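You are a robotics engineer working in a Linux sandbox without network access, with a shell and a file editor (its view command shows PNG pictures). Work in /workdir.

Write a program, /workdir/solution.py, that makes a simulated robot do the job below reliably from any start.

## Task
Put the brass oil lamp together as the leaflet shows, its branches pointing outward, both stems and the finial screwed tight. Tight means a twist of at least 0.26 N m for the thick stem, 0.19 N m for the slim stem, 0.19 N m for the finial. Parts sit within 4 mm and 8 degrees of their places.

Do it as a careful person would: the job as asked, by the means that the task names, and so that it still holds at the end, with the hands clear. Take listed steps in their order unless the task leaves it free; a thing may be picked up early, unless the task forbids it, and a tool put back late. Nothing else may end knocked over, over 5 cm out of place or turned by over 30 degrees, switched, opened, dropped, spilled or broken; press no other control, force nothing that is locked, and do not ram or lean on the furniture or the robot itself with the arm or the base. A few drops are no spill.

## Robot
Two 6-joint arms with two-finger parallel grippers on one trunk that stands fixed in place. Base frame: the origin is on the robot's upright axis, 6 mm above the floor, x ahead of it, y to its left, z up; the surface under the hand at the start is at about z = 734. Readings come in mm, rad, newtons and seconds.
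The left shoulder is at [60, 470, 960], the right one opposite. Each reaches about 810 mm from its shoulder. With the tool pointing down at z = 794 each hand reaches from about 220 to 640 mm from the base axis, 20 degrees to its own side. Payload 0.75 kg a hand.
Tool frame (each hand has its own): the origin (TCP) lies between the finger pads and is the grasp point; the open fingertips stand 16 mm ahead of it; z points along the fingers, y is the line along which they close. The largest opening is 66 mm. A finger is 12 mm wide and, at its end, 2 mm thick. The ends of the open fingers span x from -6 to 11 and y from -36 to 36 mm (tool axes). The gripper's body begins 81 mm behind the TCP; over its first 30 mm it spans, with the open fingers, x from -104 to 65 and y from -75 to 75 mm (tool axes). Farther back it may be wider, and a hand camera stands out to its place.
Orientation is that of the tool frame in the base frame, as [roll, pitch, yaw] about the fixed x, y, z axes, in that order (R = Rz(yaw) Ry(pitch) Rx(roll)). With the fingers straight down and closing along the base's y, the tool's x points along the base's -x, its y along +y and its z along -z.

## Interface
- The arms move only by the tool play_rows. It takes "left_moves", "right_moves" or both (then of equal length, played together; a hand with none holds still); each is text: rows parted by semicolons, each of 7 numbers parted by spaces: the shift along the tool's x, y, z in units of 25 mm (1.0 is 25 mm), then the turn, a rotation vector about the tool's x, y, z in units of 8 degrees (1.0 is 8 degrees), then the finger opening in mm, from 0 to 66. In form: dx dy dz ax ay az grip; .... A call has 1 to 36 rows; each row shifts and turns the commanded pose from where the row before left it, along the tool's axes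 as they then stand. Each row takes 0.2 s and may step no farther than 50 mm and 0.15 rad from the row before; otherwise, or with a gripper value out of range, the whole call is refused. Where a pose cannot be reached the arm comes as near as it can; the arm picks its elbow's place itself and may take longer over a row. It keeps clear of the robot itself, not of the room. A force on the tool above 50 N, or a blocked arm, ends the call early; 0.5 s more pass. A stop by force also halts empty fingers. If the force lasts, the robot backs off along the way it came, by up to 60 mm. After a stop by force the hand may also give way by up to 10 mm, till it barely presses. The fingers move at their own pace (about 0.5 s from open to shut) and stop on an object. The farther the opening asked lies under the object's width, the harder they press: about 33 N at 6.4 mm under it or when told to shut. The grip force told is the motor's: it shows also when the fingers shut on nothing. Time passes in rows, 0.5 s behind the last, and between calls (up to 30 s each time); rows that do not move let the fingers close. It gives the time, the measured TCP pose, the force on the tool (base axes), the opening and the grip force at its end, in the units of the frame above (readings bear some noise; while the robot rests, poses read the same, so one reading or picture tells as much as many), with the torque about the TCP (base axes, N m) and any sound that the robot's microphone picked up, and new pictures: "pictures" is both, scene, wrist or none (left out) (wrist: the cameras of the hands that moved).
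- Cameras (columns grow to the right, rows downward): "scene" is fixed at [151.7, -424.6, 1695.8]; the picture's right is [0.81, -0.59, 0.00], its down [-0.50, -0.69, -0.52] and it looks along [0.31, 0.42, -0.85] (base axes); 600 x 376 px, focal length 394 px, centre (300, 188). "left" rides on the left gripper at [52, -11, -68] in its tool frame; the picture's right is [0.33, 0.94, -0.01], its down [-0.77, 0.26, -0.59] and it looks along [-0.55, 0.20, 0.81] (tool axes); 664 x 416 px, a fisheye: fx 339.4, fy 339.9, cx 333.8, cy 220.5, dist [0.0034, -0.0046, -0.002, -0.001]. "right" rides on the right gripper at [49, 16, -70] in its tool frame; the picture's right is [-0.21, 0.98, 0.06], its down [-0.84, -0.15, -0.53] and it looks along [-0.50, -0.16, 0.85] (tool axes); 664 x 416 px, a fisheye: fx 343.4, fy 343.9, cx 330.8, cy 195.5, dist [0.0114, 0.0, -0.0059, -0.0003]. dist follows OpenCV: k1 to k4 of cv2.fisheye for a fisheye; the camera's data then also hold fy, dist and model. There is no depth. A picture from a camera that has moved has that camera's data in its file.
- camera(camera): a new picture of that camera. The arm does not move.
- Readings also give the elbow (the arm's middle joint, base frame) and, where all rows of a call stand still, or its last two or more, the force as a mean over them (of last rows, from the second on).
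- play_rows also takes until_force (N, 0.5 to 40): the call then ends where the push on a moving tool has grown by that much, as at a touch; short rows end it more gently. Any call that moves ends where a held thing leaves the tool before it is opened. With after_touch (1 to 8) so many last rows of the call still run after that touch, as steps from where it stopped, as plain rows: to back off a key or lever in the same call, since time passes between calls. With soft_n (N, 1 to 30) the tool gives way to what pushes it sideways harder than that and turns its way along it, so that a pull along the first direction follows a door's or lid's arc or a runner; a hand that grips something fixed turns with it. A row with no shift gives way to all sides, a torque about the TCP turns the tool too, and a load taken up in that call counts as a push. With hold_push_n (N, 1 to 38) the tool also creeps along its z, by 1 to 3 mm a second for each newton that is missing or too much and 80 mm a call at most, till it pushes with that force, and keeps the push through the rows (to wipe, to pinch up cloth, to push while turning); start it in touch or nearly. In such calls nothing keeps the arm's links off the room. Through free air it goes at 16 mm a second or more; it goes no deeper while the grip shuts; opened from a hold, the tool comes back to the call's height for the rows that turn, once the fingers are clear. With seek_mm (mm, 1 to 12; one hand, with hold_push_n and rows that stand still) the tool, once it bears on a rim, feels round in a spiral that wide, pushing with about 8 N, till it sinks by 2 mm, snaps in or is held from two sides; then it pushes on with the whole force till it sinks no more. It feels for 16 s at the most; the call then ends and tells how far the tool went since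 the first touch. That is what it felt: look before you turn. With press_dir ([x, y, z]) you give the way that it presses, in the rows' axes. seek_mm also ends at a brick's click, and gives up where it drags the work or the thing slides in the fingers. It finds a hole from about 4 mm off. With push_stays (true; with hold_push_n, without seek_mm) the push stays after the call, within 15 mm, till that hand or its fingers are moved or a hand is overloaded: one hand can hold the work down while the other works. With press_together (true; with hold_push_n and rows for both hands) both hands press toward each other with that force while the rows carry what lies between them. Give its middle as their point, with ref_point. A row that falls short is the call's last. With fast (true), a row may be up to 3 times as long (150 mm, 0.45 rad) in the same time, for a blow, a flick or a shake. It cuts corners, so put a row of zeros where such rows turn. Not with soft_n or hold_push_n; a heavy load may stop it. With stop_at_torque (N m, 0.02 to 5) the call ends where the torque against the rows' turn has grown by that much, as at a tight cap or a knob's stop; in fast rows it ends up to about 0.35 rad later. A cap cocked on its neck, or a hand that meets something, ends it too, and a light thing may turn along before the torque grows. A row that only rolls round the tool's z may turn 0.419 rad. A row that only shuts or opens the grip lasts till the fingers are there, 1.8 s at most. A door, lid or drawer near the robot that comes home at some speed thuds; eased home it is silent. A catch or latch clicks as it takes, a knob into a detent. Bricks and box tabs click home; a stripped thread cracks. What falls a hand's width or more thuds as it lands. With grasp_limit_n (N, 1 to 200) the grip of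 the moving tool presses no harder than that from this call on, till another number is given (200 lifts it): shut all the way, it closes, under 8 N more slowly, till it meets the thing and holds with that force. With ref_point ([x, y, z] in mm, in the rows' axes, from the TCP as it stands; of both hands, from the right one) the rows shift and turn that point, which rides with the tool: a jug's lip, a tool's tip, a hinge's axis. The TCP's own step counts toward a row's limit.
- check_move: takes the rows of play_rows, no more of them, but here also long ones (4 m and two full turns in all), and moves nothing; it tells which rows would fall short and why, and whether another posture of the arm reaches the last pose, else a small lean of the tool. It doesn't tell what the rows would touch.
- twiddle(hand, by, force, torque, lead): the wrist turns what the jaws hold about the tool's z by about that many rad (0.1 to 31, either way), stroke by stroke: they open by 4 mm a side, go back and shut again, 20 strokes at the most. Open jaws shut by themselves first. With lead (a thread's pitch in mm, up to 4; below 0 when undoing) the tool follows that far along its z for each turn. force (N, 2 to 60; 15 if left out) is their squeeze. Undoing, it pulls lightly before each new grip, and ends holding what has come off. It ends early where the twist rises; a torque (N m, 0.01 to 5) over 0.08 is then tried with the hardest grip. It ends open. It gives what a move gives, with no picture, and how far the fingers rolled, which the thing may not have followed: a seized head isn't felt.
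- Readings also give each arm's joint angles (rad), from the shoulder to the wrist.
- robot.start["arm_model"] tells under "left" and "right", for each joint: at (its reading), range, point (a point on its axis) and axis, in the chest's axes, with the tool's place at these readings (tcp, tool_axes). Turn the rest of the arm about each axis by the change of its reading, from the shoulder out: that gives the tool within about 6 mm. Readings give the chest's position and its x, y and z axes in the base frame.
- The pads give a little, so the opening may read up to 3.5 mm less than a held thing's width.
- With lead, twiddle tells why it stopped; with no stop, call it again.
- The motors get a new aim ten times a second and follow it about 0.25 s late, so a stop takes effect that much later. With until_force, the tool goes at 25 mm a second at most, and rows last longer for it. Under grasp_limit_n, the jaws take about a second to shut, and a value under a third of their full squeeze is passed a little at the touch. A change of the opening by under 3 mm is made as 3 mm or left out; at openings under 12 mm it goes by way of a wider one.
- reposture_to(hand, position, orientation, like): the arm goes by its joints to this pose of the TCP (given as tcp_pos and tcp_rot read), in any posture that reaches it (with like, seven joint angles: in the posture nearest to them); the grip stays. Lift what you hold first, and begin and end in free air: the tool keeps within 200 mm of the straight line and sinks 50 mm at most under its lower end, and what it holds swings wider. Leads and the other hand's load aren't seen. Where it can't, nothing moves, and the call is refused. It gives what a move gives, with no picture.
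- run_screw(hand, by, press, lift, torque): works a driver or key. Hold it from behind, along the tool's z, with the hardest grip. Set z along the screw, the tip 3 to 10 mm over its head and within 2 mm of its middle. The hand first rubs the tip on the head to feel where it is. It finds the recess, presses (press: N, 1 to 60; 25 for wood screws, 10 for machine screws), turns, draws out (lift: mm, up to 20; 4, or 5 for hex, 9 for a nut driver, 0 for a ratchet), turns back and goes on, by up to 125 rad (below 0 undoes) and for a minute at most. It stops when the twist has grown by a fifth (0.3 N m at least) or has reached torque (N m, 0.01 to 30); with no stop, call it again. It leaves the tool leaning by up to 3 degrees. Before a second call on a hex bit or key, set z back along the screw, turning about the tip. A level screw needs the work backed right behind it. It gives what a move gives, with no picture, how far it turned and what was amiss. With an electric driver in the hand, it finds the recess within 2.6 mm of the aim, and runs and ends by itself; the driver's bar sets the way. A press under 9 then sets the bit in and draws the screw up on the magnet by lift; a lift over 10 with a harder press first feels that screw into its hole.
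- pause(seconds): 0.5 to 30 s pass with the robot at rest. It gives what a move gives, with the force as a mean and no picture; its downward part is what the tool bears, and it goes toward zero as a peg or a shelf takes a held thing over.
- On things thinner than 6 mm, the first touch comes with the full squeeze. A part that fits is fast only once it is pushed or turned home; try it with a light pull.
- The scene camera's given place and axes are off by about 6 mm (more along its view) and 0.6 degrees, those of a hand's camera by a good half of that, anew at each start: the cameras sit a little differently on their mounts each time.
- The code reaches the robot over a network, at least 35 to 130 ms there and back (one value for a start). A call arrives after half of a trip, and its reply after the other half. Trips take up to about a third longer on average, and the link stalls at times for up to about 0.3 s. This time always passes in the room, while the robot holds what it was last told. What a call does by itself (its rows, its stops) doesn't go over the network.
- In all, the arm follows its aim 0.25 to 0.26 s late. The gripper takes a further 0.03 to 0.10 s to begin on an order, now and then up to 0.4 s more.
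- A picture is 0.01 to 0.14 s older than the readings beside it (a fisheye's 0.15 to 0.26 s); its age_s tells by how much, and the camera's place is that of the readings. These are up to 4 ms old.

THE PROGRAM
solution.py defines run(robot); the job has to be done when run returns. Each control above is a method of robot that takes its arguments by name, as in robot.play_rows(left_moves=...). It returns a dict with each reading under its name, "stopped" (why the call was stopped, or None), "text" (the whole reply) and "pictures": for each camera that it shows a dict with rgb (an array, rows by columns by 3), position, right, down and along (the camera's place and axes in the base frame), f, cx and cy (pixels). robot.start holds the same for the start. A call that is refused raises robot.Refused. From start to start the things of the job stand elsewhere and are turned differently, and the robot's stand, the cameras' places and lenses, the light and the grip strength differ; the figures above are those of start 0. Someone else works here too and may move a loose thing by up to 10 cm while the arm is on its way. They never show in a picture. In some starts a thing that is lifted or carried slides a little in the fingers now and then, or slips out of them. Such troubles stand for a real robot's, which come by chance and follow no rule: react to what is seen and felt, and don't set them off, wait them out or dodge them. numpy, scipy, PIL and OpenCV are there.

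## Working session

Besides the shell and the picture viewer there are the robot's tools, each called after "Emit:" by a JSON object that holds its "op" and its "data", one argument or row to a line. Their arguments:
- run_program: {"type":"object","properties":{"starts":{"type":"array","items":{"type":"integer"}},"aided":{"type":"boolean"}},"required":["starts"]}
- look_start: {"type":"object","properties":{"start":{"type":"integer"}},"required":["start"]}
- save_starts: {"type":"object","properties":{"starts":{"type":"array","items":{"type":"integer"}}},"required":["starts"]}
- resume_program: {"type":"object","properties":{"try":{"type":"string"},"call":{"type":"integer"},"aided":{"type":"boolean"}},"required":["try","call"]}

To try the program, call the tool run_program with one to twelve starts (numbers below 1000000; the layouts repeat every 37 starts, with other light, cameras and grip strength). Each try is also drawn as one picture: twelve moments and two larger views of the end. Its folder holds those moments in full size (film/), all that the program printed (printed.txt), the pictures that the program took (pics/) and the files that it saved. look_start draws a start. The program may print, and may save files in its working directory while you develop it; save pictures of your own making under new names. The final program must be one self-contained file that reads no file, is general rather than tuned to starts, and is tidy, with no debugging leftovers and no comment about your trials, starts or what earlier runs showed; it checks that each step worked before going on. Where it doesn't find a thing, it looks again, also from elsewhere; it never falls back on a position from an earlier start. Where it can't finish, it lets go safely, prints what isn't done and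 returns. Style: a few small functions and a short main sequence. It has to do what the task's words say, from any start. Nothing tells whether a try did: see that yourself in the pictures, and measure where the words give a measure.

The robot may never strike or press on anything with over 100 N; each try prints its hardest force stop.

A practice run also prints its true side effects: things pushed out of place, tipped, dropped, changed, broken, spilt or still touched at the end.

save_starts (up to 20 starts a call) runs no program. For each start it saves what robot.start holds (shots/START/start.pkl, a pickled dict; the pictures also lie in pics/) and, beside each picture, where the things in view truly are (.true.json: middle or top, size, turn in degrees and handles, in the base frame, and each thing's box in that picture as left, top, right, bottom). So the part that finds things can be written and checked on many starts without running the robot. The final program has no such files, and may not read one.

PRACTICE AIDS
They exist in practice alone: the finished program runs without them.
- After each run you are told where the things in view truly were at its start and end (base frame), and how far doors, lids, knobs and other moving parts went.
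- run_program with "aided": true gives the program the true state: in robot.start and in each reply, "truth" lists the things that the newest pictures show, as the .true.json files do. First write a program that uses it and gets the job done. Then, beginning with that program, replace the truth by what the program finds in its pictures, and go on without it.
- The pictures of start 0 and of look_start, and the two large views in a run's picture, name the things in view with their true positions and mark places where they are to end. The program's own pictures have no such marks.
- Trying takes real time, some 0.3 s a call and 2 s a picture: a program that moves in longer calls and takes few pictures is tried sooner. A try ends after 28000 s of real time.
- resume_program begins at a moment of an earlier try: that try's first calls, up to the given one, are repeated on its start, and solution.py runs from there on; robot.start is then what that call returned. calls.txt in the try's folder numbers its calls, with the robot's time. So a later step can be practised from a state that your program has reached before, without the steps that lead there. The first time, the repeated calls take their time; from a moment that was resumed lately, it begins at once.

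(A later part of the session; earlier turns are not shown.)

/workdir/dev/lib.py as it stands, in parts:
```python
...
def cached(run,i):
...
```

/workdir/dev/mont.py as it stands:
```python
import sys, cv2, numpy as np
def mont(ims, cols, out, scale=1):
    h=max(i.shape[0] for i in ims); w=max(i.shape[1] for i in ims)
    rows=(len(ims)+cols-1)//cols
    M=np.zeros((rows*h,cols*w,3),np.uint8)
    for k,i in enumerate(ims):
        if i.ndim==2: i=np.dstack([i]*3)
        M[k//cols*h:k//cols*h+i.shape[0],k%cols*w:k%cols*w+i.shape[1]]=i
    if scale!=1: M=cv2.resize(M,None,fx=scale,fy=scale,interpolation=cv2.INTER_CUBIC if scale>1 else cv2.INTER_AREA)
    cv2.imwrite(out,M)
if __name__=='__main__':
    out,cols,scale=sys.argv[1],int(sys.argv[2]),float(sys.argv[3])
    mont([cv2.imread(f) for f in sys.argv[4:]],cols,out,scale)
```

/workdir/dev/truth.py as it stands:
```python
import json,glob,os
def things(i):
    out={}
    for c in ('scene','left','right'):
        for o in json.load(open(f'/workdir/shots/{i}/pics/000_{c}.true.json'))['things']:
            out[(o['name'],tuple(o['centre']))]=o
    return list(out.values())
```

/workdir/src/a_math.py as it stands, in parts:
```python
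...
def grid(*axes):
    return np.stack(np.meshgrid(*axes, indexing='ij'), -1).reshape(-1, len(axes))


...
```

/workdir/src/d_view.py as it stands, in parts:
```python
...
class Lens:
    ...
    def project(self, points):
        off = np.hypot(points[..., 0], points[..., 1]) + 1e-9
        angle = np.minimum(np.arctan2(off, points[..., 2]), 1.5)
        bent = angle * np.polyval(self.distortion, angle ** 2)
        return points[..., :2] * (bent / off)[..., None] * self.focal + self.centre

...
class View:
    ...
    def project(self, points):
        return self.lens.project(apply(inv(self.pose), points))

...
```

```bash
cd /workdir && cat src/d_view.py src/e_calibrate.py src/g_world.py
```

```text
# ---------------------------------------------------------------- pictures

ROUGH_HEIGHT = 740
GAMMA = 2.2


def camera_pose(picture):
    return frame(picture['position'], picture['along'], picture['down'])


class Lens:
    """A hand camera's fisheye, and the colours that it gives to the table and the boards."""

    def __init__(self, picture):
        self.focal = np.array([picture['f'], picture['fy']])
        self.centre = np.array([picture['cx'], picture['cy']]) - 0.5
        self.distortion = np.r_[picture['dist'][::-1], 1]
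        self.size = np.array(picture['rgb'].shape[1::-1])
        self.table_red = self.wood_red = self.dull = self.white = None

    def project(self, points):
        off = np.hypot(points[..., 0], points[..., 1]) + 1e-9
        angle = np.minimum(np.arctan2(off, points[..., 2]), 1.5)
        bent = angle * np.polyval(self.distortion, angle ** 2)
        return points[..., :2] * (bent / off)[..., None] * self.focal + self.centre

    def rays(self, pixels):
        flat = (pixels - self.centre) / self.focal
        angle = bent = norm(flat)[..., None]
        for _ in range(4):
            angle = bent / np.polyval(self.distortion, angle ** 2)
        return np.concatenate([unit(flat) * np.sin(angle), np.cos(angle)], -1)

    def shade(self, mask, balls, rim):
        """Clears a mask where balls, given in the camera's frame, stand in the way."""
        radii = self.focal[0] * 1.15 * np.arcsin(np.minimum(balls[:, 3] / norm(balls[:, :3]), 1)) + rim
        for (u, v), radius in zip(self.project(balls[:, :3]), radii):
            cv2.circle(mask, (int(u), int(v)), int(radius), 0, -1)

    def opening(self, mount, width):
        """The mask of what the camera sees past its own fingers."""
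        mask = np.zeros(self.size[::-1], np.uint8)
        cv2.circle(mask, tuple(self.centre.astype(int).tolist()), int(self.focal[0] * 1.0), 1, -1)
        for side in -1, 1:
            corners = np.array([(x, side * (width / 2 + y), z) for xs, ys, z in FINGER_SECTIONS for x in xs for y in ys])
            for a, b in zip(corners.reshape(-1, 4, 3), corners.reshape(-1, 4, 3)[1:]):
                rings = self.project(apply(inv(mount), np.linspace(a, b, 7))).astype(np.int32)
                for k in range(6):
                    cv2.fillConvexPoly(mask, cv2.convexHull(rings[k:k + 2].reshape(-1, 2)), 0)
        return cv2.erode(mask, np.ones((11, 11), np.uint8), borderValue=0)

    def learn_colours(self, views):
        seen = []
        for view in views:
            pixels = view.project(grid(np.arange(340, 680, 6), np.arange(-540, 540, 6), [ROUGH_HEIGHT]))
            seen.append(at(view.hues(), pixels)[at(view.open, pixels) > 0])
        seen = np.vstack(seen)
        seen = seen[seen[:, 1] < 0.5]
        wooden = seen[:, 0] > np.percentile(seen[:, 0], [10, 90]).mean()
        table, wood = np.median(seen[~wooden], 0), np.median(seen[wooden], 0)
        self.table_red, self.wood_red = np.interp([0.28, 0.55], [0, 1], [table[0], wood[0]])
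        self.dull = max(table[1], wood[1])
        self.white = np.percentile([view.rgb[..., 1].max() for view in views], 60)


def at(image, pixels):
    return sample(image, pixels[..., 0], pixels[..., 1])


class View:
    """A hand camera's picture with the arm's state when it was taken."""

    def __init__(self, arm, picture):
        self.arm, self.lens, self.q, self.width = arm, arm.lens, arm.q, arm.width
        self.told_mount = inv(arm.told) @ camera_pose(picture)
        self.rgb = (cv2.GaussianBlur(picture['rgb'] ** np.float32(GAMMA), (0, 0), 0.7) ** (1 / GAMMA)).round().astype(np.uint8)
        self.place()

    def place(self):
        mount = self.told_mount @ from_twist(self.arm.errors[6:12])
        self.tool = self.arm.forward(self.q)
        self.pose = self.tool @ mount
        self.eye = self.pose[:3, 3]
        self.open = self.lens.opening(mount, self.width)

    def project(self, points):
        return self.lens.project(apply(inv(self.pose), points))

    def cover(self, mask, corners):
        if (apply(inv(self.pose), corners)[:, 2] > 10).all():
            cv2.fillConvexPoly(mask, cv2.convexHull(self.project(corners).round().astype(np.int32)), 0)

    def hues(self):
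        r, g, b = cv2.split(self.rgb.astype(np.float32))
        return np.dstack([(r - g) / (r + g + 8), (g - b) / (g + 4)])

    def classify(self, unscreened=1):
        """Marks pixels as brass (1), something else (-1) or hidden (0), and traces the brass and the table."""
        r, g, b = cv2.split(self.rgb.astype(np.float32))
        red, yellow = cv2.split(self.hues())
        limit = np.minimum(8 + (self.lens.dull + 0.1) * g, np.where(red > 0.02, 48, 255))
        glare = (g > 0.91 * max(self.lens.white, g.max())) & (red > self.lens.table_red / 2)
        brass = cv2.medianBlur(((g - b > limit) | glare).astype(np.uint8), 3)
        plain = (g > 40) | (g > 18) & (yellow < self.lens.dull + 0.12)
        table = cv2.medianBlur(((red < self.lens.table_red) & plain).astype(np.uint8), 5) * (1 - brass)
        self.marks = (self.open * np.where(brass, 1, -1.0 * plain * unscreened)).astype(np.float32)
        self.table, self.wood = self.open * table, self.open * (red > self.lens.wood_red) * (1 - brass)
        self.brass = brass
        self.brass_rim = self.outline(brass, np.where(glare, 100, g - b - self.lens.dull * g), self.marks < 0)
        self.table_rim = self.outline(table, g ** GAMMA - 0.55 * r ** GAMMA, self.wood)

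    def outline(self, mask, feature, outside):
        """Rays (camera frame) to where a feature drops at a mask's rim, and the outward directions there."""
        rims = [c[:, 0] for c in cv2.findContours(mask, cv2.RETR_LIST, cv2.CHAIN_APPROX_NONE)[0] if len(c) > 24]
        pixels = np.vstack(rims + [np.zeros((0, 2))])
        down, right = np.gradient(cv2.GaussianBlur(mask.astype(np.float32), (0, 0), 2))
        normals = -unit(np.stack([at(right, pixels), at(down, pixels)], 1))
        steps = np.arange(-3, 3.6, 0.5)
        profile = at(feature.astype(np.float32), pixels[:, None] + steps[:, None] * normals[:, None])
        drop = profile[:, :-2] - profile[:, 2:]
        drop = np.maximum(drop - 0.5 * drop.max(1, keepdims=True), 0)
        pixels = pixels + (drop @ steps[1:-1] / (drop.sum(1) + 1e-9))[:, None] * normals
        sure = (at(self.open, pixels - 2 * normals) > 0) & (at(outside.astype(np.uint8), pixels + 3 * normals) > 0)
        rays = self.lens.rays(pixels[sure])
        return rays, unit(self.lens.rays((pixels + normals)[sure]) - rays)
# ---------------------------------------------------------------- calibration on the boards' edges

BOARD = np.array([149.7, 134.7, 12])
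BOARD_CORNERS = BOARD * [(1, 1, 0), (-1, 1, 0), (-1, -1, 0), (1, -1, 0)]
ERROR_SPREAD = np.repeat([0.04, 3, 6, 0.006, 4, 0.003], [6, 2, 1, 3, 3, 3])
VIEW_SPREAD = np.repeat([0.45, 0.0007], 3)
MAP_X, MAP_Y = np.arange(150, 900, 5), np.arange(-850, 850, 5)


def from_above(views, layer, height):
    """For each cell of the map, how many views show it in a layer of theirs."""
    cells = grid(MAP_X, MAP_Y, [height])
    counts = sum(at(getattr(view, layer), view.project(cells)) > 0 for view in views)
    return counts.reshape(len(MAP_X), -1).astype(np.float32)


def spot_board(views, side):
    wood, table = (from_above(views, layer, ROUGH_HEIGHT + 8) for layer in ('wood', 'table'))
    votes = (wood - table) / (from_above(views, 'open', ROUGH_HEIGHT + 8) + 2)
    cells, found = grid(*[np.arange(-240, 241, 5)] * 2, [0]), []
    for yaw in np.arange(-0.6, 0.61, 0.06):
        beyond = (np.abs(apply(turn(2, -yaw), cells)) - BOARD)[:, :2].max(1).reshape(97, 97)
        score = cv2.filter2D(votes, -1, (beyond < 0) * 1.5 - (beyond < 40) * 0.5, borderType=cv2.BORDER_CONSTANT)
        i, j = np.unravel_index((score * (MAP_Y * side > 100)).argmax(), score.shape)
        found.append((score[i, j], MAP_X[i], MAP_Y[j], yaw))
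    return max(found)[1:]


def board_poses(bench):
    return np.array([shift([x, y, bench[0]]) @ turn(2, yaw) for x, y, yaw in bench[2:8].reshape(2, 3)])


def board_rims(bench, camera):
    """Directions (camera frame) to both ends of each line on which a board stands out against the table."""
    corners = apply(board_poses(bench), bench[1] * BOARD_CORNERS)
    a, b = corners.reshape(8, 3), np.roll(corners, -1, 1).reshape(8, 3)
    lift = np.outer(np.cross(b - a, camera[:3, 3] - a)[:, 2] > 0, bench[1] * BOARD[2] * Z)
    return unit(apply(inv(camera), a + lift)), unit(apply(inv(camera), b + lift))


def loosen(slopes, misses, weights):
    """One view's normal equations, allowing for its camera (the first six unknowns) being a little off."""
    weighted = slopes.T * weights
    matrix, vector = weighted @ slopes, weighted @ misses
    gain = matrix[:, :6] @ inv(matrix[:6, :6] + np.diag(VIEW_SPREAD ** -2.0))
    return matrix - gain @ matrix[:6], vector - gain @ vector[:6]


def rim_equations(view, camera, bench, blur):
    rays, inward = view.table_rim
    planes = lambda d: unit(np.cross(*board_rims(bench + d[6:], camera @ from_twist(d[:6]))))
    (a, b), normals = board_rims(bench, camera), planes(np.zeros(15))
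    fits = (rays @ np.cross(normals, a).T > 0) & (rays @ np.cross(b, normals).T > 0) & (inward @ normals.T < -0.85)
    misses = np.where(fits, rays @ normals.T + bench[8], 9)
    line = np.abs(misses).argmin(1)
    misses = misses[np.arange(len(line)), line]
    changes = np.array([planes(d) - normals for d in np.eye(14, 15) * 1e-5]) / 1e-5
    weights = np.maximum(1 - (misses / (3 * blur)) ** 2, 0) ** 2
    slopes = np.c_[np.einsum('ni,pni->np', rays, changes[:, line]), np.ones(len(rays))]
    return *loosen(slopes, misses, weights / blur ** 2), weights.sum()


def calibrate(arms, views):
    """Fits both arms' errors together with the bench: table height, scale, each board's x, y and yaw, edge glow."""
    own = [[view for view in views if view.arm is arm] for arm in arms]
    first = np.r_[np.zeros(36), ROUGH_HEIGHT, 1, spot_board(own[0], 1), spot_board(own[1], -1), 0]
    prior = np.r_[ERROR_SPREAD, ERROR_SPREAD, 20, 0.05, [50, 50, 0.2] * 2, 0.002] ** -2.0
    values = first.copy()
    for blur in np.r_[np.geomspace(0.08, 0.003, 14), [0.003] * 2]:
        matrix, vector, matched = np.diag(prior), prior * (values - first), 0
        for k, arm in enumerate(arms):
            cameras = []
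            for change in np.vstack([np.eye(18) * 1e-5, np.zeros(18)]):
                arm.set_errors(values[18 * k:18 * k + 18] + change)
                mounts = np.array([view.told_mount for view in own[k]]) @ from_twist(arm.errors[6:12])
                cameras.append(arm.forward(np.array([view.q for view in own[k]])) @ mounts)
            for view, moved in zip(own[k], np.swapaxes(cameras, 0, 1)):
                chain = np.zeros((15, 45))
                chain[:6, 18 * k:18 * k + 18], chain[6:, 36:] = to_twist(inv(moved[-1]) @ moved[:-1]).T / 1e-5, np.eye(9)
                part, pull, count = rim_equations(view, moved[-1], values[36:], blur)
                matrix, vector, matched = matrix + chain.T @ part @ chain, vector + chain.T @ pull, matched + count
        values = values - np.linalg.solve(matrix, vector)
    for arm, errors in zip(arms, values[:36].reshape(2, 18)):
        arm.set_errors(errors)
    return values[36:], matched / (1 + sum(len(view.table_rim[0]) for view in views))
# ---------------------------------------------------------------- what stands around

# Boxes on the boards: x, y and half the size along x, y, and the height of the top.
BLOCKS = [(x, *rest) for x in (-105, -35, 35, 105) for rest in ((-100, 11, 11, 40), (-46, 8, 5, 25))]
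PEGS = [(-105, y, 2.5, 2.5, 21) for y in (-90, 0, 90)]


def box_distance(points, half):
    beyond = np.abs(points) - half
    return norm(np.maximum(beyond, 0)) + np.minimum(beyond.max(-1), 0)


def darkness(views, spots):
    """How much darker the views show spots than what lies right around them."""
    points = spots[:, None] + 7.5 * np.array([0 * X, X, Y, -X, -Y])
    found = []
    for view in views:
        pixels = view.project(points)
        light = at(view.rgb[..., 0].astype(np.float32), pixels)[at(view.open, pixels).all(1)] + 5
        found.extend(np.log(light[:, 1:].mean(1) / light[:, 0]) if norm(view.eye - spots.mean(0)) < 400 else [])
    return np.median(found)


class World:
    """The table, the boards with their blocks and pegs, and the parts."""

    def __init__(self, bench, views):
        self.height, self.scale = bench[:2]
        self.shapes = {name: Shape(name, self.scale) for name in SOLIDS}
        self.parts, self.clutter = [], np.zeros((0, 3))
        ways = [board @ turn(2, yaw) for board in board_poses(bench) for yaw in (0, np.pi)]
        spots = lambda boxes, z: self.scale * np.array([(x, y, z) for x, y, *_ in boxes])
        blocked = np.argmax([darkness(views, apply(T, spots(BLOCKS[::2], 40))) for T in ways])
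        self.stem_board = max(ways[:2] if blocked > 1 else ways[2:], key=lambda T: darkness(views, apply(T, spots(PEGS, 15))))
        self.boxes = [(T @ shift(self.scale * np.array([x, y, 0])), self.scale * np.array(half))
                      for T, boxes in ((ways[blocked], BLOCKS), (self.stem_board, PEGS)) for x, y, *half in boxes + [(0, 0, *BOARD)]]

    def ground_distance(self, points):
        gaps = points[..., 2] - self.height
        low = gaps < 110
        for T, half in self.boxes:
            gaps[low] = np.minimum(gaps[low], box_distance(apply(inv(T), points[low]), half))
        return gaps

    def has_room(self, part):
        points = apply(part.pose, part.shape.body[:100])
        gaps = [self.ground_distance(points)] + [other.distance(points) for other in self.parts]
        return np.mean(np.min(gaps, 0) < -1) < 0.2

    def screen(self, view):
        """Takes the blocks' places in a view as hidden, since a part may lie behind them."""
        mask = np.ones_like(view.open)
        for T, half in self.boxes[:len(BLOCKS)]:
            view.cover(mask, apply(T, grid([-half[0], half[0]], [-half[1], half[1]], [14, half[2]])))
        view.classify(mask)
```

```bash
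cd /workdir && cat src/f_find.py dev/lib.py dev/det.py dev/det.sh dev/mk.sh dev/exp.py
```

```text
# ---------------------------------------------------------------- finding parts

VOXEL = 4.0
ANYWHERE = np.repeat([8, 0.2], 3)


def rim_near(part, views, cameras, most):
    """Rays of the views' brass outlines that pass near a part: view number, eye, direction, outward direction."""
    found = []
    for k, (view, camera) in enumerate(zip(views, cameras)):
        rays, outward = view.brass_rim
        middle = apply(inv(camera), part.middle)
        near = np.flatnonzero((norm(np.cross(rays, middle)) < part.shape.radius + 10) & (rays @ middle > 0))
        near = near[::int(len(near) * max(1, norm(middle) / 200) / most) + 1]
        found.append((np.full(len(near), k), np.tile(camera[:3, 3], (len(near), 1)),
                      rays[near] @ camera[:3, :3].T, outward[near] @ camera[:3, :3].T))
    return [np.concatenate(column) for column in zip(*found)]


def settle(parts, views, cameras, pivot, spread=ANYWHERE, blurs=(3, 2.4, 1.8, 1.3, 1, 0.7, 0.5, 0.5), most=150):
    """The common move that fits parts to the views' outlines; spread is its likely size in the pivot's axes."""
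    rims = [rim_near(part, views, cameras, most) for part in parts]
    owner = np.concatenate([rim[0] for rim in rims])
    moved = pivot
    for blur in blurs:
        back, rows = pivot @ inv(moved), []
        for part, (_, eyes, rays, outward) in zip(parts, rims):
            local, to_pivot = inv(part.pose) @ back, inv(pivot) @ part.pose
            outward = outward @ local[:3, :3].T
            gaps, where = part.shape.overhang(apply(local, eyes), rays @ local[:3, :3].T, outward, 2 * blur)
            weights = np.maximum(1 - (gaps / (3 * blur)) ** 2, 0) ** 2
            outward = outward @ to_pivot[:3, :3].T
            rows.append(np.c_[outward, np.cross(apply(to_pivot, where), outward), gaps, weights / (3 * blur) ** 2])
        rows = np.vstack(rows)
        matrix, vector = np.diag(spread ** -2.0), -to_twist(inv(pivot) @ moved) / spread ** 2
        for own in (rows[owner == k] for k in np.unique(owner)):
            piece, pull = loosen(own[:, :6], own[:, 6], own[:, 7])
            matrix, vector = matrix + piece, vector + pull
        moved = moved @ from_twist(np.linalg.solve(matrix, vector))
    return moved @ inv(pivot)


def likeness(part, views, cameras):
    """Near 1 where the views show brass all over a part's silhouette and none just around it."""
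    shape, counts = part.shape, []
    points = shape.skin[:240] + shape.normals[:240] * np.resize([-1, 3.5], (240, 1))
    for view, camera in zip(views, inv(part.pose) @ cameras):
        marks = at(view.marks, view.lens.project(apply(inv(camera), points)))
        gaps = shape.graze(np.tile(camera[:3, 3], (240, 1)), unit(points - camera[:3, 3]))[0]
        counts.append([np.sum(zone & mark) for zone in (gaps < -0.7, gaps > 1.5) for mark in (marks < -0.5, marks > 0.5)])
    spilt, covered, clear, crowded = np.transpose(counts)
    share = spilt / (spilt + covered + 1)
    return clear.sum() / (clear.sum() + crowded.sum() + 3) - 4 * np.average(np.minimum(share, 0.3), weights=spilt + covered + 1e-6)


def showing(part, views, most=8):
    """The views that show the most of a part, and their cameras."""
    points = apply(part.pose, part.shape.skin[:40])
    worth = [at(view.open, view.project(points)).mean() ** 2 / norm(view.eye - part.middle) for view in views]
    views = [views[k] for k in np.argsort(worth)[::-1][:most]]
    return views, np.array([view.pose for view in views])


def refit(part, views, **options):
    """The part moved onto its outline in the views, and how well it then agrees with them."""
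    views, cameras = showing(part, views)
    move = settle([part], views, cameras, part.pose @ shift(part.shape.middle), **options)
    part = Part(part.shape, move @ part.pose)
    return likeness(part, views, cameras), part


def carve(views, low, high):
    """The points in a box that the views show as brass: x, y, z and how well the views agree."""
    points = grid(*(np.arange(a, b, VOXEL, np.float32) for a, b in zip(low, high)))
    votes = np.zeros((len(points), 2), np.int8)
    for view in views:
        near = np.flatnonzero((votes[:, 1] < 4) & (norm(points - view.eye) < 480))
        marks = at(view.marks, view.project(points[near]))
        votes[near] += np.stack([marks > 0, marks < -0.9], 1)
    return np.c_[points, 0.7 ** votes[:, 1]][(votes[:, 0] > 1 + 2 * votes[:, 1]) & (votes[:, 1] < 4)]


def spread_out(points, count):
    """Some of the points, far from each other, the first of them near their middle."""
    chosen = [points[norm(points - points.mean(0)).argmin()]]
    while len(chosen) < count:
        chosen.append(points[norm(points[:, None] - chosen).min(1).argmax()])
    return np.array(chosen)


@functools.cache
def probes(shape, usual):
    """A shape's attitudes, and for each its lowest point, 40 points in it and 24 around it as seen from above."""
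    angles = np.vstack([grid(circle(max(1, round(24 * np.sin(tilt)))), [tilt], circle(24)[:-(-24 // shape.symmetry)])
                        for tilt in np.radians(shape.tilts if usual else range(0, 181, 15))])
    inner, outer = spread_out(shape.body[:400], 40), shape.skin[:100] + 7 * shape.normals[:100]
    turns = turn(2, angles[:, 0]) @ turn(1, angles[:, 1]) @ turn(2, angles[:, 2]) @ shift(-inner[0])
    points = []
    for T in turns:
        ring = outer[np.argsort(-shape.graze(outer, np.tile(T[2, :3], (100, 1)))[0])[:24]]
        points.append(apply(T, np.vstack([inner, ring, shape.skin[(shape.skin @ T[2, :3]).argmin()]])))
    return turns, np.array(points)[:, -1], np.array(points)[:, :-1]


def guesses(world, shape, usual, hull, left, count):
    """The poses in which a shape best fills the carved hull around its unexplained points."""
    low = hull[:, :3].min(0) - 32 * VOXEL
    cells = lambda points: np.round((points[..., :3] - low) / VOXEL).astype(int)
    solid, fresh = np.zeros((2, *cells(hull.max(0) + 32 * VOXEL)), np.float32)
    solid[tuple(cells(hull).T)], fresh[tuple(cells(left).T)] = hull[:, 3], left[:, 3]
    near = ndimage.maximum_filter(solid, 3).ravel() > 0
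    soft = ndimage.gaussian_filter(solid + fresh, 0.5).ravel() / 2
    shadow = np.repeat(np.sqrt(fresh.max(2)), fresh.shape[2])
    turns, lowest, points = probes(shape, usual)
    strides = np.array(solid.strides) // solid.itemsize
    offsets, found = np.round(points / VOXEL).astype(int) @ strides, []
    for anchors in np.array_split(left[:, :3], len(left) * len(turns) // 200000 + 1):
        index = cells(anchors) @ strides
        a, t = np.nonzero(sum(near[index[:, None] + offsets[:, k]].view(np.int8) for k in range(1, 8)) > 4)
        scores = soft[index[a, None] + offsets[t, :40]].mean(1) - shadow[index[a, None] + offsets[t, 40:]].mean(1)
        best = np.argsort(-scores)[:2000]
        afloat = np.abs(world.ground_distance(anchors[a[best]] + lowest[t[best]]))
        found.append((scores[best] - 0.015 * afloat, shift(anchors[a[best]]) @ turns[t[best]]))
    scores, poses = (np.concatenate(column) for column in zip(*found))
    poses = poses[np.argsort(-scores - 0.1 * (poses[:, 2, 2] > 0.99))[:20000]]
    ends = shape.middle + 50 * np.array([Z, -Z, X * (shape.symmetry < ROUND)])
    for _ in range(count):
        if len(poses):
            yield Part(shape, poses[0])
            poses = poses[norm(apply(poses, ends) - apply(poses[0], ends)).max(1) > 20]


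def unexplained(points, part):
    """Leaves out the points in, under and over a part."""
    local = apply(inv(part.pose), points[:, :3])
    gaps = norm((points[:, :3] - part.middle)[:, :2]) - part.shape.radius
    near = gaps < 5
    gaps[near] = part.shape.graze(local[near], np.tile(part.pose[2, :3], (near.sum(), 1)))[0]
    return points[gaps >= 5]


def without_cloth(points):
    """Leaves out flat heaps that are wider than any small part."""
    cells = tuple(np.round((points[:, :2] - points[:, :2].min(0)) / VOXEL).astype(int).T)
    footprint = np.zeros(np.max(cells, 1) + 1)
    footprint[cells] = 1
    core = ndimage.distance_transform_edt(footprint) * VOXEL > 48
    return points[ndimage.distance_transform_edt(~core)[cells] * VOXEL > 64] if core.any() else points


def recognise(world, wanted, views, low, high):
    """Adds those of the wanted shapes to the world that lie in a box, and gives the brass that is left over."""
    left = carve(views, [*low, world.height + 2], [*high, world.height + 115])
    hull = left = left[world.ground_distance(left[:, :3]) > 0]
    for part in world.parts:
        left = unexplained(left, part)
    for usual, enough in (True, 0.6), (False, 0.35):
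        for shape in list(wanted):
            free = without_cloth(left) if len(left) and shape.name not in ('foot', 'drip dish') else left
            if not len(free):
                continue
            rough = [refit(guess, views, blurs=(4, 3.5, 3, 2.4, 1.8, 1.3, 1), most=50)
                     for guess in guesses(world, shape, usual, hull, free, 8 if usual else 16)]
            rough = [(score, part) for score, part in rough if world.has_room(part)]
            score, part = refit(max(rough, key=lambda pair: pair[0])[1], views) if rough else (0, None)
            if part: print(f'   {shape.name:13s} {score:.2f}', part.middle.round(), np.degrees(np.arccos(part.pose[2, 2])).round(), np.array([r[0] for r in rough]), len(free))  # DEV
            if score > enough:
                wanted.remove(shape)
                world.parts.append(part)
                left = unexplained(left, part)
    return left
import glob,pickle,sys,time,json
sys.path.insert(0,'/workdir/dev')
for _f in sorted(glob.glob('/workdir/src/*.py')): exec(compile(open(_f).read(),_f,'exec'))
from mont import mont
from truth import things
np.set_printoptions(precision=2, suppress=True, linewidth=170)
def start(i): return pickle.load(open(f'/workdir/shots/{i}/start.pkl','rb'))
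class Stub:
    def __init__(s,st): s.start=st
def load(run,i):
    arms={h:Arm(h,Stub(start(i))) for h in('left','right')}; V=[]
    for v in pickle.load(open(f'/workdir/runs/{run:03d}_start{i}/views.pkl','rb')):
        a=arms[v['h']]; a.read(v['last']); V.append(View(a,v['c'])); V[-1].raw=v
    return arms,V
def overlay(v):
    im=v.rgb[...,::-1].copy(); im[v.open==0]=im[v.open==0]//2+np.uint8([60,0,30]); im[(v.marks==0)&(v.open>0)]=(120,0,0)
    for u in v.lens.project(v.edge).round().astype(int): im[u[1],u[0]]=(255,255,0)
    return im
def overlay(v):
    im=v.rgb[...,::-1].copy(); im[v.open==0]=im[v.open==0]//2+np.uint8([60,0,30]); im[(v.marks==0)&(v.open>0)]=(120,0,0)
    for u in v.lens.project(v.brass_rim[0]).round().astype(int): im[u[1],u[0]]=(255,255,0)
    for u in v.lens.project(v.table_rim[0]).round().astype(int): im[u[1],u[0]]=(255,0,255)
    return im
def prep(run,i):
    arms,V=load(run,i); A=[arms['left'],arms['right']]
    for a in A: a.lens.learn_colours([v for v in V if v.arm is a])
    for v in V: v.classify()
    bench,share=calibrate(A,V)
    for v in V: v.place(); v.classify()
    return A,V,bench,share
def cached(run,i):
    import os
    f=f'/workdir/tmp/cal_{run}_{i}.pkl'
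    if not os.path.exists(f):
        A,V,bench,share=prep(run,i); pickle.dump(([a.errors for a in A],bench),open(f,'wb')); return A,V,bench
    E,bench=pickle.load(open(f,'rb')); arms,V=load(run,i); A=[arms['left'],arms['right']]
    for a,e in zip(A,E): a.lens.learn_colours([v for v in V if v.arm is a]); a.set_errors(e)
    for v in V: v.place(); v.classify()
    return A,V,bench
def alltruth(V):
    T={}
    for v in V:
        for o in v.raw['truth']: T[(o['name'],tuple(np.round(np.array(o['centre'])/6)))]=o
    return list(T.values())
def draw(im,v,part,cam=None,col=(0,0,255),S=1,o=(0,0)):
    cam=inv(part.pose)@(v.pose if cam is None else cam); sh=part.shape; r=unit(sh.skin-cam[:3,3])
    g=sh.graze(np.tile(cam[:3,3],(len(r),1)),r)[0]
    for u in v.lens.project(apply(inv(cam),sh.skin[g>-.12])): cv2.circle(im,tuple(((u-o+.5)*S-.5).round().astype(int).tolist()),int(S>2.5),col,-1)
def crop(v,part,cam=None,size=300,others=()):
    cam=v.pose if cam is None else cam
    u=v.lens.project(apply(inv(cam)@part.pose,part.shape.skin)); c=(u.max(0)+u.min(0))/2; r=np.ptp(u,axis=0).max()/2+10; S=size/(2*r); o=c-r
    im=np.ascontiguousarray(v.rgb[...,::-1]); im[v.open==0]=im[v.open==0]//2+np.uint8([40,0,20])
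    im=cv2.warpAffine(im,np.array([[S,0,(.5-o[0])*S-.5],[0,S,(.5-o[1])*S-.5]]),(size,size),flags=cv2.INTER_CUBIC)
    for u in v.lens.project(v.brass_rim[0]): cv2.circle(im,tuple(((u-o+.5)*S-.5).round().astype(int).tolist()),0,(255,255,0),-1)
    for p in (part,*others): draw(im,v,p,cam,S=S,o=o)
    return im
def more(A,run,i=0,idx=None):
    arms={a.name:a for a in A}; V=[]
    for v in pickle.load(open(f'/workdir/runs/{run:03d}_start{i}/views.pkl','rb')):
        a=arms[v['h']]; a.read(v['last']); V.append(View(a,v['c'])); V[-1].raw=v; V[-1].classify()
    return V
def log5(A):
    arms={a.name:a for a in A}; V=[]
    for n,k,r,_ in pickle.load(open('/workdir/runs/005_start0/log.pkl','rb')):
        if n!='camera': last=r
        elif k['camera'] in arms:
            a=arms[k['camera']]; a.read(last); V.append(View(a,r['pictures'][a.name])); V[-1].classify()
    return V
def envelope(data,size=480):
    sh=data[0][0].shape; R=np.hypot(*sh.skin[:,:2].T).max()/sh.scale+4; Hh=sh.skin[:,2].max()/sh.scale+4; S=size/max(R,Hh+4)
    im=np.zeros((int((Hh+4)*S)+1,int(R*S)+1),np.float32)
    for part,views,cams in data:
        _,e,r,o=rim_near(part,views,cams,900); L=inv(part.pose); e=apply(L,e); r=r@L[:3,:3].T; o=o@L[:3,:3].T
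        g,w=part.shape.graze(e,r); ok=(np.abs(g)<4)&(dot(part.shape.gradient(w),o)>0.3)
        P=(w[ok,None]+np.linspace(-3,3,13)[:,None]*r[ok,None]).reshape(-1,3)/part.shape.scale
        u,v=(np.hypot(P[:,0],P[:,1])*S).astype(int),((Hh-P[:,2])*S).astype(int); k=(u<im.shape[1])&(v>=0)&(v<im.shape[0]); np.add.at(im,(v[k],u[k]),1)
    im=np.dstack([np.clip(np.sqrt(im/np.percentile(im[im>0],98))*255,0,255).astype(np.uint8)]*3)
    for k in range(0,100,5):
        if k*S<im.shape[1]: im[:,int(k*S),0]=255 if k%10==0 else 130
        if k<Hh: im[int((Hh-k)*S),:,0]=255 if k%10==0 else 130
    vv,uu=np.indices(im.shape[:2]); d=sh.distance(sh.scale*np.dstack([uu/S,uu*0,Hh-vv/S])); im[np.abs(d)<.6/S]=(0,0,255)
    return im
import sys; sys.path.insert(0,'dev')
from lib import *
cv2.setNumThreads(1)
for i in map(int,sys.argv[1:]):
    run=20 if i in (0,1,4,5,9,12) else 21
    A,V,bench=cached(run,i); t=time.time()
    W=World(bench,V); S=W.shapes
    for v in V: W.screen(v)
    left=recognise(W,[s for s in S.values() for _ in range(s.count)],V,[200,-720],[800,720]); found=W.parts
    print(i,len(found),'%.0fs'%(time.time()-t),' '.join('%s%.2f'%(p.name[:3],likeness(p,*showing(p,V))) for p in found))
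    good=[]
    for o in alltruth(V):
        n=[n for n in S if n.split()[0] in o['name'] and 'board' not in o['name']]
        if not n: continue
        m=[p for p in found if p.name==n[0] and norm(p.middle-o['centre'])<13 and abs(np.degrees(np.arccos(p.pose[2,2]))-o['tilt'])<11]; good+=m
        if not m: print('  MISSED',o['name'],o['centre'],o['tilt'])
    for p in found:
        if p not in good: print('  WRONG',p.name,p.middle.round(),np.degrees(np.arccos(p.pose[2,2])).round())
    pickle.dump([(p.name,p.pose) for p in good],open(f'tmp/parts_{i}.pkl','wb'))
export OMP_NUM_THREADS=1 OPENBLAS_NUM_THREADS=1
python3 dev/det.py 0 5 1 > tmp/o1 & python3 dev/det.py 4 9 12 > tmp/o2; wait; cat tmp/o1 tmp/o2 | grep -v '^   '
cat > tmp/main.py; cat src/a_math.py src/b_arm.py dev/cal_s0.py dev/exp.py tmp/main.py > solution.py
import pickle
np.set_printoptions(precision=2, suppress=True, linewidth=170)
class Spy:
    def __init__(s, robot): s.r=robot; s.start=s.last=robot.start; s.Refused=robot.Refused; s.truth=robot.start.get('truth',[]); s.views=[]; s.say=False
    def __getattr__(s, name):
        def call(**k):
            r=getattr(s.r,name)(**k)
            if 'left_tcp_pos' in r: s.last=r
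            if r['stopped']: print('STOP',r['stopped'])
            if s.say or name=='twiddle' or 'sound' in r['text']: print('  >>',name,' | '.join(l for l in r['text'].split('\n') if not l.startswith(('left_','right_','chest','left joints','right joints','clock'))))
            if r.get('pictures'): s.truth=r.get('truth')
            return r
        return call
def camT(c):
    u,_,vt=np.linalg.svd(np.array([c['right'],c['down'],c['along']]).T); return pose(u@vt,c['position'])
MOUNT={'left':from_twist(np.r_[53.12,-11.84,-68.75,np.radians([-31.62,-21.46,68.36])]),'right':from_twist(np.r_[48.98,14.94,-72.6,np.radians([-19.65,-30.57,98.03])])}
def pic(a):
    r=spy.camera(camera=a.name); c=r['pictures'][a.name]
    spy.views.append(dict(h=a.name,c=c,T=a.tool@inv(a.told)@camT(c)@from_twist(a.errors[6:12]),tools={g.name:g.tool for g in (L,R)},q={g.name:g.q for g in (L,R)},truth=r.get('truth'),last={k:v for k,v in spy.last.items() if k!='pictures'}))
def thing(name,near=None):
    S=[o for o in spy.truth if name in o['name']]
    return min(S,key=lambda o:np.linalg.norm(np.array(o['centre'][:2])-near)) if near is not None else S[0] if S else None
def show(*names):
    for o in spy.truth:
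        if any(n in o['name'] for n in names): print('   ',o['name'],o['centre'],o['yaw'],o['tilt'],o['foot_top_z'])
def state(a,tag=''):
    r=spy.last; h=a.name; print(tag,h[0],a.tool[:3,3],'z',a.tool[:3,2],'q5 %.3f'%a.q[5],'F',r[h+'_contact_force'],'M',r[h+'_wrist_torque'],'w',a.width,a.squeeze,'t',r['clock'])
def up(T,d): return shift([0,0,d])@T
def goto(a,T):
    q=a.inverse(T); assert in_range(q),q; return a.go(q)
def look(a,at,d,dist):
    Ts=frame(np.array(at)-dist*unit(d),d,[.3,1,.1])@turn(2,circle(32))@inv(MOUNT[a.name]@from_twist(a.errors[6:12])); q=a.inverse(Ts)
    low=apply(Ts,[[0,36,16],[0,-36,16],[65,75,-81],[65,-75,-81],[-104,30,-81],[-104,-30,-81],[0,0,-260]])[...,2].min(-1)
    c=np.where(in_range(q)&(low>790),np.abs(q-a.q).sum(-1),99)
    if c.min()==99: print('no view'); return
    a.go(q[c.argmin()]); pic(a)
def run(robot):
    global spy,L,R
    spy=Spy(robot); L,R=Arm('left',spy),Arm('right',spy)
    for a in (L,R): a.set_errors(np.array(CAL[a.name])); a.relax()
    try: main()
    finally: pickle.dump(spy.views,open('views.pkl','wb'))
def creep(a,T,point=(0,0,0),**k):
    f=a.follow; es=[]
    def g(*x,**y): r=f(*x,**y); es.append(apply(a.tool,point)-apply(T,point)); return r
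    a.follow=g; a.creep(T,point,**k); del a.follow
    print('  creep',' '.join('%.1f,%.1f,%.1f'%tuple(e) for e in es))
def reach(a,T,d=18):
    goto(a,up(T@shift([0,0,-50]),50)); a.slide(T@shift([0,0,-50])); a.slide(T@shift([0,0,-d]),8); creep(a,T,step=4)
def roll(a,by,step=.4,rest=0,**k):
    n=int(np.ceil(abs(by)/step)); d=np.zeros(6); d[5]=by*a.signs[5]/n
    return a.play(np.array([a.aim+d*min(i+1,n) for i in range(n+rest)]),**k)
def look(a,at,d,dist,low_=790):
    Ts=frame(np.array(at)-dist*unit(d),d,[.3,1,.1])@turn(2,circle(32))@turn(0,-.3)@inv(MOUNT[a.name]@from_twist(a.errors[6:12])); q=a.inverse(Ts)
    low=apply(Ts,[[0,36,16],[0,-36,16],[65,75,-81],[65,-75,-81],[-104,30,-81],[-104,-30,-81],[0,0,-260]])[...,2].min(-1)
    c=np.where(in_range(q)&(low>low_),np.abs(q-a.q).sum(-1),99)
    if c.min()==99: print('no view',at,d); return
    a.go(q[c.argmin()]); pic(a)
```

View /workdir/start0/pics/000_scene.png

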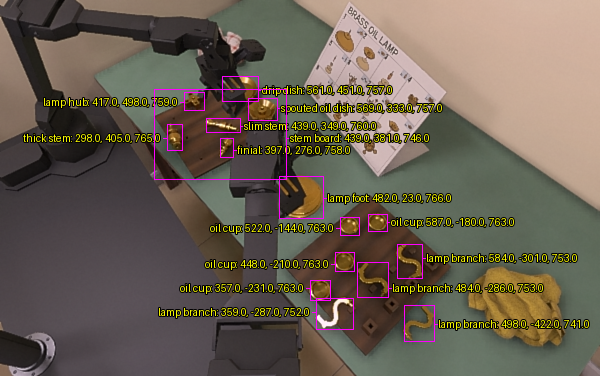

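```bash
cd /workdir && export OMP_NUM_THREADS=1 OPENBLAS_NUM_THREADS=1 && (python3 dev/det.py 2 3 6 7 8 10 > tmp/o1 2>&1 & python3 dev/det.py 11 13 14 15 16 17 > tmp/o2 2>&1; wait; cat tmp/o1 tmp/o2 | grep -v '^   ')
```

```text
2 13 19s foo0.89 spo0.91 thi0.70 hub0.90 cup0.80 cup0.80 cup0.71 cup0.60 fin0.77 bra0.66 bra0.66 dri0.41 sli0.57
  MISSED drip dish [549.0, 447.0, 759.0] 15
  MISSED lamp branch [314.0, -329.0, 757.0] 86
  MISSED lamp branch [427.0, -447.0, 755.0] 90
  WRONG drip dish [ 642. -583.  779.] 117.0
3 15 13s foo0.89 dri0.93 spo0.79 thi0.78 hub0.68 cup0.86 cup0.82 cup0.80 cup0.76 sli0.66 fin0.71 bra0.60 bra0.59 bra0.37 bra0.35
6 14 11s foo0.83 dri0.91 spo0.82 thi0.84 hub0.70 cup0.78 cup0.79 cup0.65 cup0.64 sli0.72 fin0.90 bra0.72 bra0.51 bra0.60
  MISSED lamp branch [406.0, -477.0, 759.0] 8
  MISSED lamp branch [671.0, -499.0, 754.0] 110
  WRONG branch [ 681. -493.  752.] 69.0
7 15 11s foo0.88 dri0.85 spo0.80 thi0.71 hub0.87 cup0.90 cup0.82 cup0.71 cup0.75 sli0.77 fin0.95 bra0.87 bra0.75 bra0.87 bra0.53
8 14 14s foo0.89 dri0.88 spo0.89 thi0.82 hub0.88 cup0.82 cup0.83 cup0.80 cup0.75 fin0.86 bra0.84 sli0.46 bra0.58 bra0.59
  MISSED lamp branch [438.0, -324.0, 748.0] 90
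10 15 15s foo0.90 dri0.92 spo0.69 thi0.75 hub0.73 cup0.93 cup0.95 cup0.90 cup0.90 sli0.86 fin0.89 bra0.92 bra0.73 bra0.73 bra0.49
  MISSED drip dish [605.0, 468.0, 762.0] 0
  MISSED lamp hub [476.0, 467.0, 764.0] 0
  WRONG drip dish [617. 458. 762.] 0.0
  WRONG hub [487. 460. 766.] 1.0
11 14 14s foo0.90 dri0.90 spo0.64 thi0.92 hub0.94 cup0.87 cup0.76 cup0.85 cup0.72 sli0.77 fin0.87 bra0.60 bra0.56 bra0.53
  MISSED lamp branch [585.0, -391.0, 771.0] 5
  MISSED lamp branch [658.0, -345.0, 762.0] 77
  MISSED oil cup [528.0, -409.0, 772.0] 0
  MISSED lamp branch [661.0, -407.0, 771.0] 5
  MISSED oil cup [566.0, -276.0, 772.0] 0
  WRONG cup [ 577. -267.  771.] 1.0
  WRONG cup [ 541. -400.  771.] 1.0
  WRONG branch [ 598. -382.  772.] 6.0
  WRONG branch [ 671. -335.  761.] 78.0
13 14 12s foo0.79 dri0.91 spo0.72 thi0.72 hub0.67 cup0.81 cup0.70 cup0.66 cup0.61 sli0.85 bra0.64 fin0.59 bra0.54 bra0.41
  MISSED lamp foot [563.0, 2.0, 761.0] 0
  MISSED drip dish [641.0, 397.0, 752.0] 0
  MISSED lamp hub [397.0, 371.0, 754.0] 0
  MISSED lamp branch [574.0, -512.0, 737.0] 90
  MISSED oil cup [365.0, -260.0, 758.0] 0
  MISSED lamp branch [432.0, -421.0, 760.0] 8
  MISSED oil cup [518.0, -261.0, 758.0] 0
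  MISSED lamp branch [383.0, -351.0, 749.0] 90
  MISSED oil cup [344.0, -395.0, 758.0] 0
  MISSED lamp branch [499.0, -359.0, 749.0] 90
  MISSED oil cup [621.0, -350.0, 758.0] 0
  MISSED thick stem [478.0, 367.0, 760.0] 90
  MISSED slim stem [517.0, 296.0, 755.0] 90
  MISSED finial [548.0, 207.0, 753.0] 100
  WRONG foot [578.   4. 760.] 1.0
  WRONG drip dish [654. 401. 751.] 0.0
  WRONG thick stem [492. 370. 761.] 89.0
  WRONG hub [410. 373. 755.] 2.0
  WRONG cup [ 636. -348.  758.] 3.0
  WRONG cup [ 533. -259.  758.] 3.0
  WRONG cup [ 379. -259.  757.] 2.0
  WRONG cup [ 359. -394.  757.] 2.0
  WRONG slim stem [531. 297. 757.] 90.0
  WRONG branch [ 397. -349.  751.] 92.0
  WRONG finial [562. 209. 755.] 99.0
  WRONG branch [ 514. -358.  751.] 92.0
  WRONG branch [ 589. -511.  738.] 88.0
14 15 36s foo0.93 dri0.90 spo0.80 thi0.65 cup0.77 cup0.78 cup0.62 fin0.69 bra0.82 bra0.74 hub0.56 cup0.57 sli0.48 bra0.59 bra0.51
15 15 11s foo0.92 dri0.93 spo0.82 thi0.92 hub0.75 cup0.86 cup0.80 cup0.79 cup0.76 sli0.81 fin0.85 bra0.86 bra0.71 bra0.68 bra0.66
16 15 12s foo0.80 dri0.84 spo0.94 thi0.78 hub0.79 cup0.93 cup0.85 cup0.84 cup0.82 sli0.87 fin0.86 bra0.88 bra0.81 bra0.78 bra0.69
17 15 12s foo0.85 dri0.84 spo0.81 thi0.80 hub0.61 cup0.77 cup0.72 cup0.67 cup0.61 sli0.89 fin0.71 bra0.73 bra0.69 bra0.57 bra0.58
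```

```bash
cd /workdir
cat > tmp/t1.py <<'E'
import sys; sys.path.insert(0,'dev')
from lib import *
ims=[]
for i in (0,2,3,4,6,8,11,13,16):
    run=20 if i in (0,1,4,5,9,12) else 21
    A,V,bench=cached(run,i)
    xs,ys=np.arange(1000,150,-4),np.arange(850,-850,-4)
    cells=grid(xs,ys,[bench[0]])
    cols=[]
    for v in V:
        u=v.project(cells); c=at(v.rgb.astype(np.float32),u); c[at(v.open,u)==0]=np.nan; cols.append(c)
    im=np.nan_to_num(np.nanmedian(cols,0)).reshape(len(xs),-1,3)[...,::-1].astype(np.uint8).copy()
    for x in (200,400,600,800): im[(1000-x)//4,::4]=255
    im[::4,850//4]=255
    cv2.putText(im,str(i),(4,16),0,.6,(0,255,255),1); ims.append(im)
cv2.imwrite('tmp/o.png',np.vstack([np.hstack(ims[k:k+3]) for k in (0,3,6)]))
E
python3 tmp/t1.py 2>&1 | grep -v -i warn | tail -3
```

```text
(no output)
```

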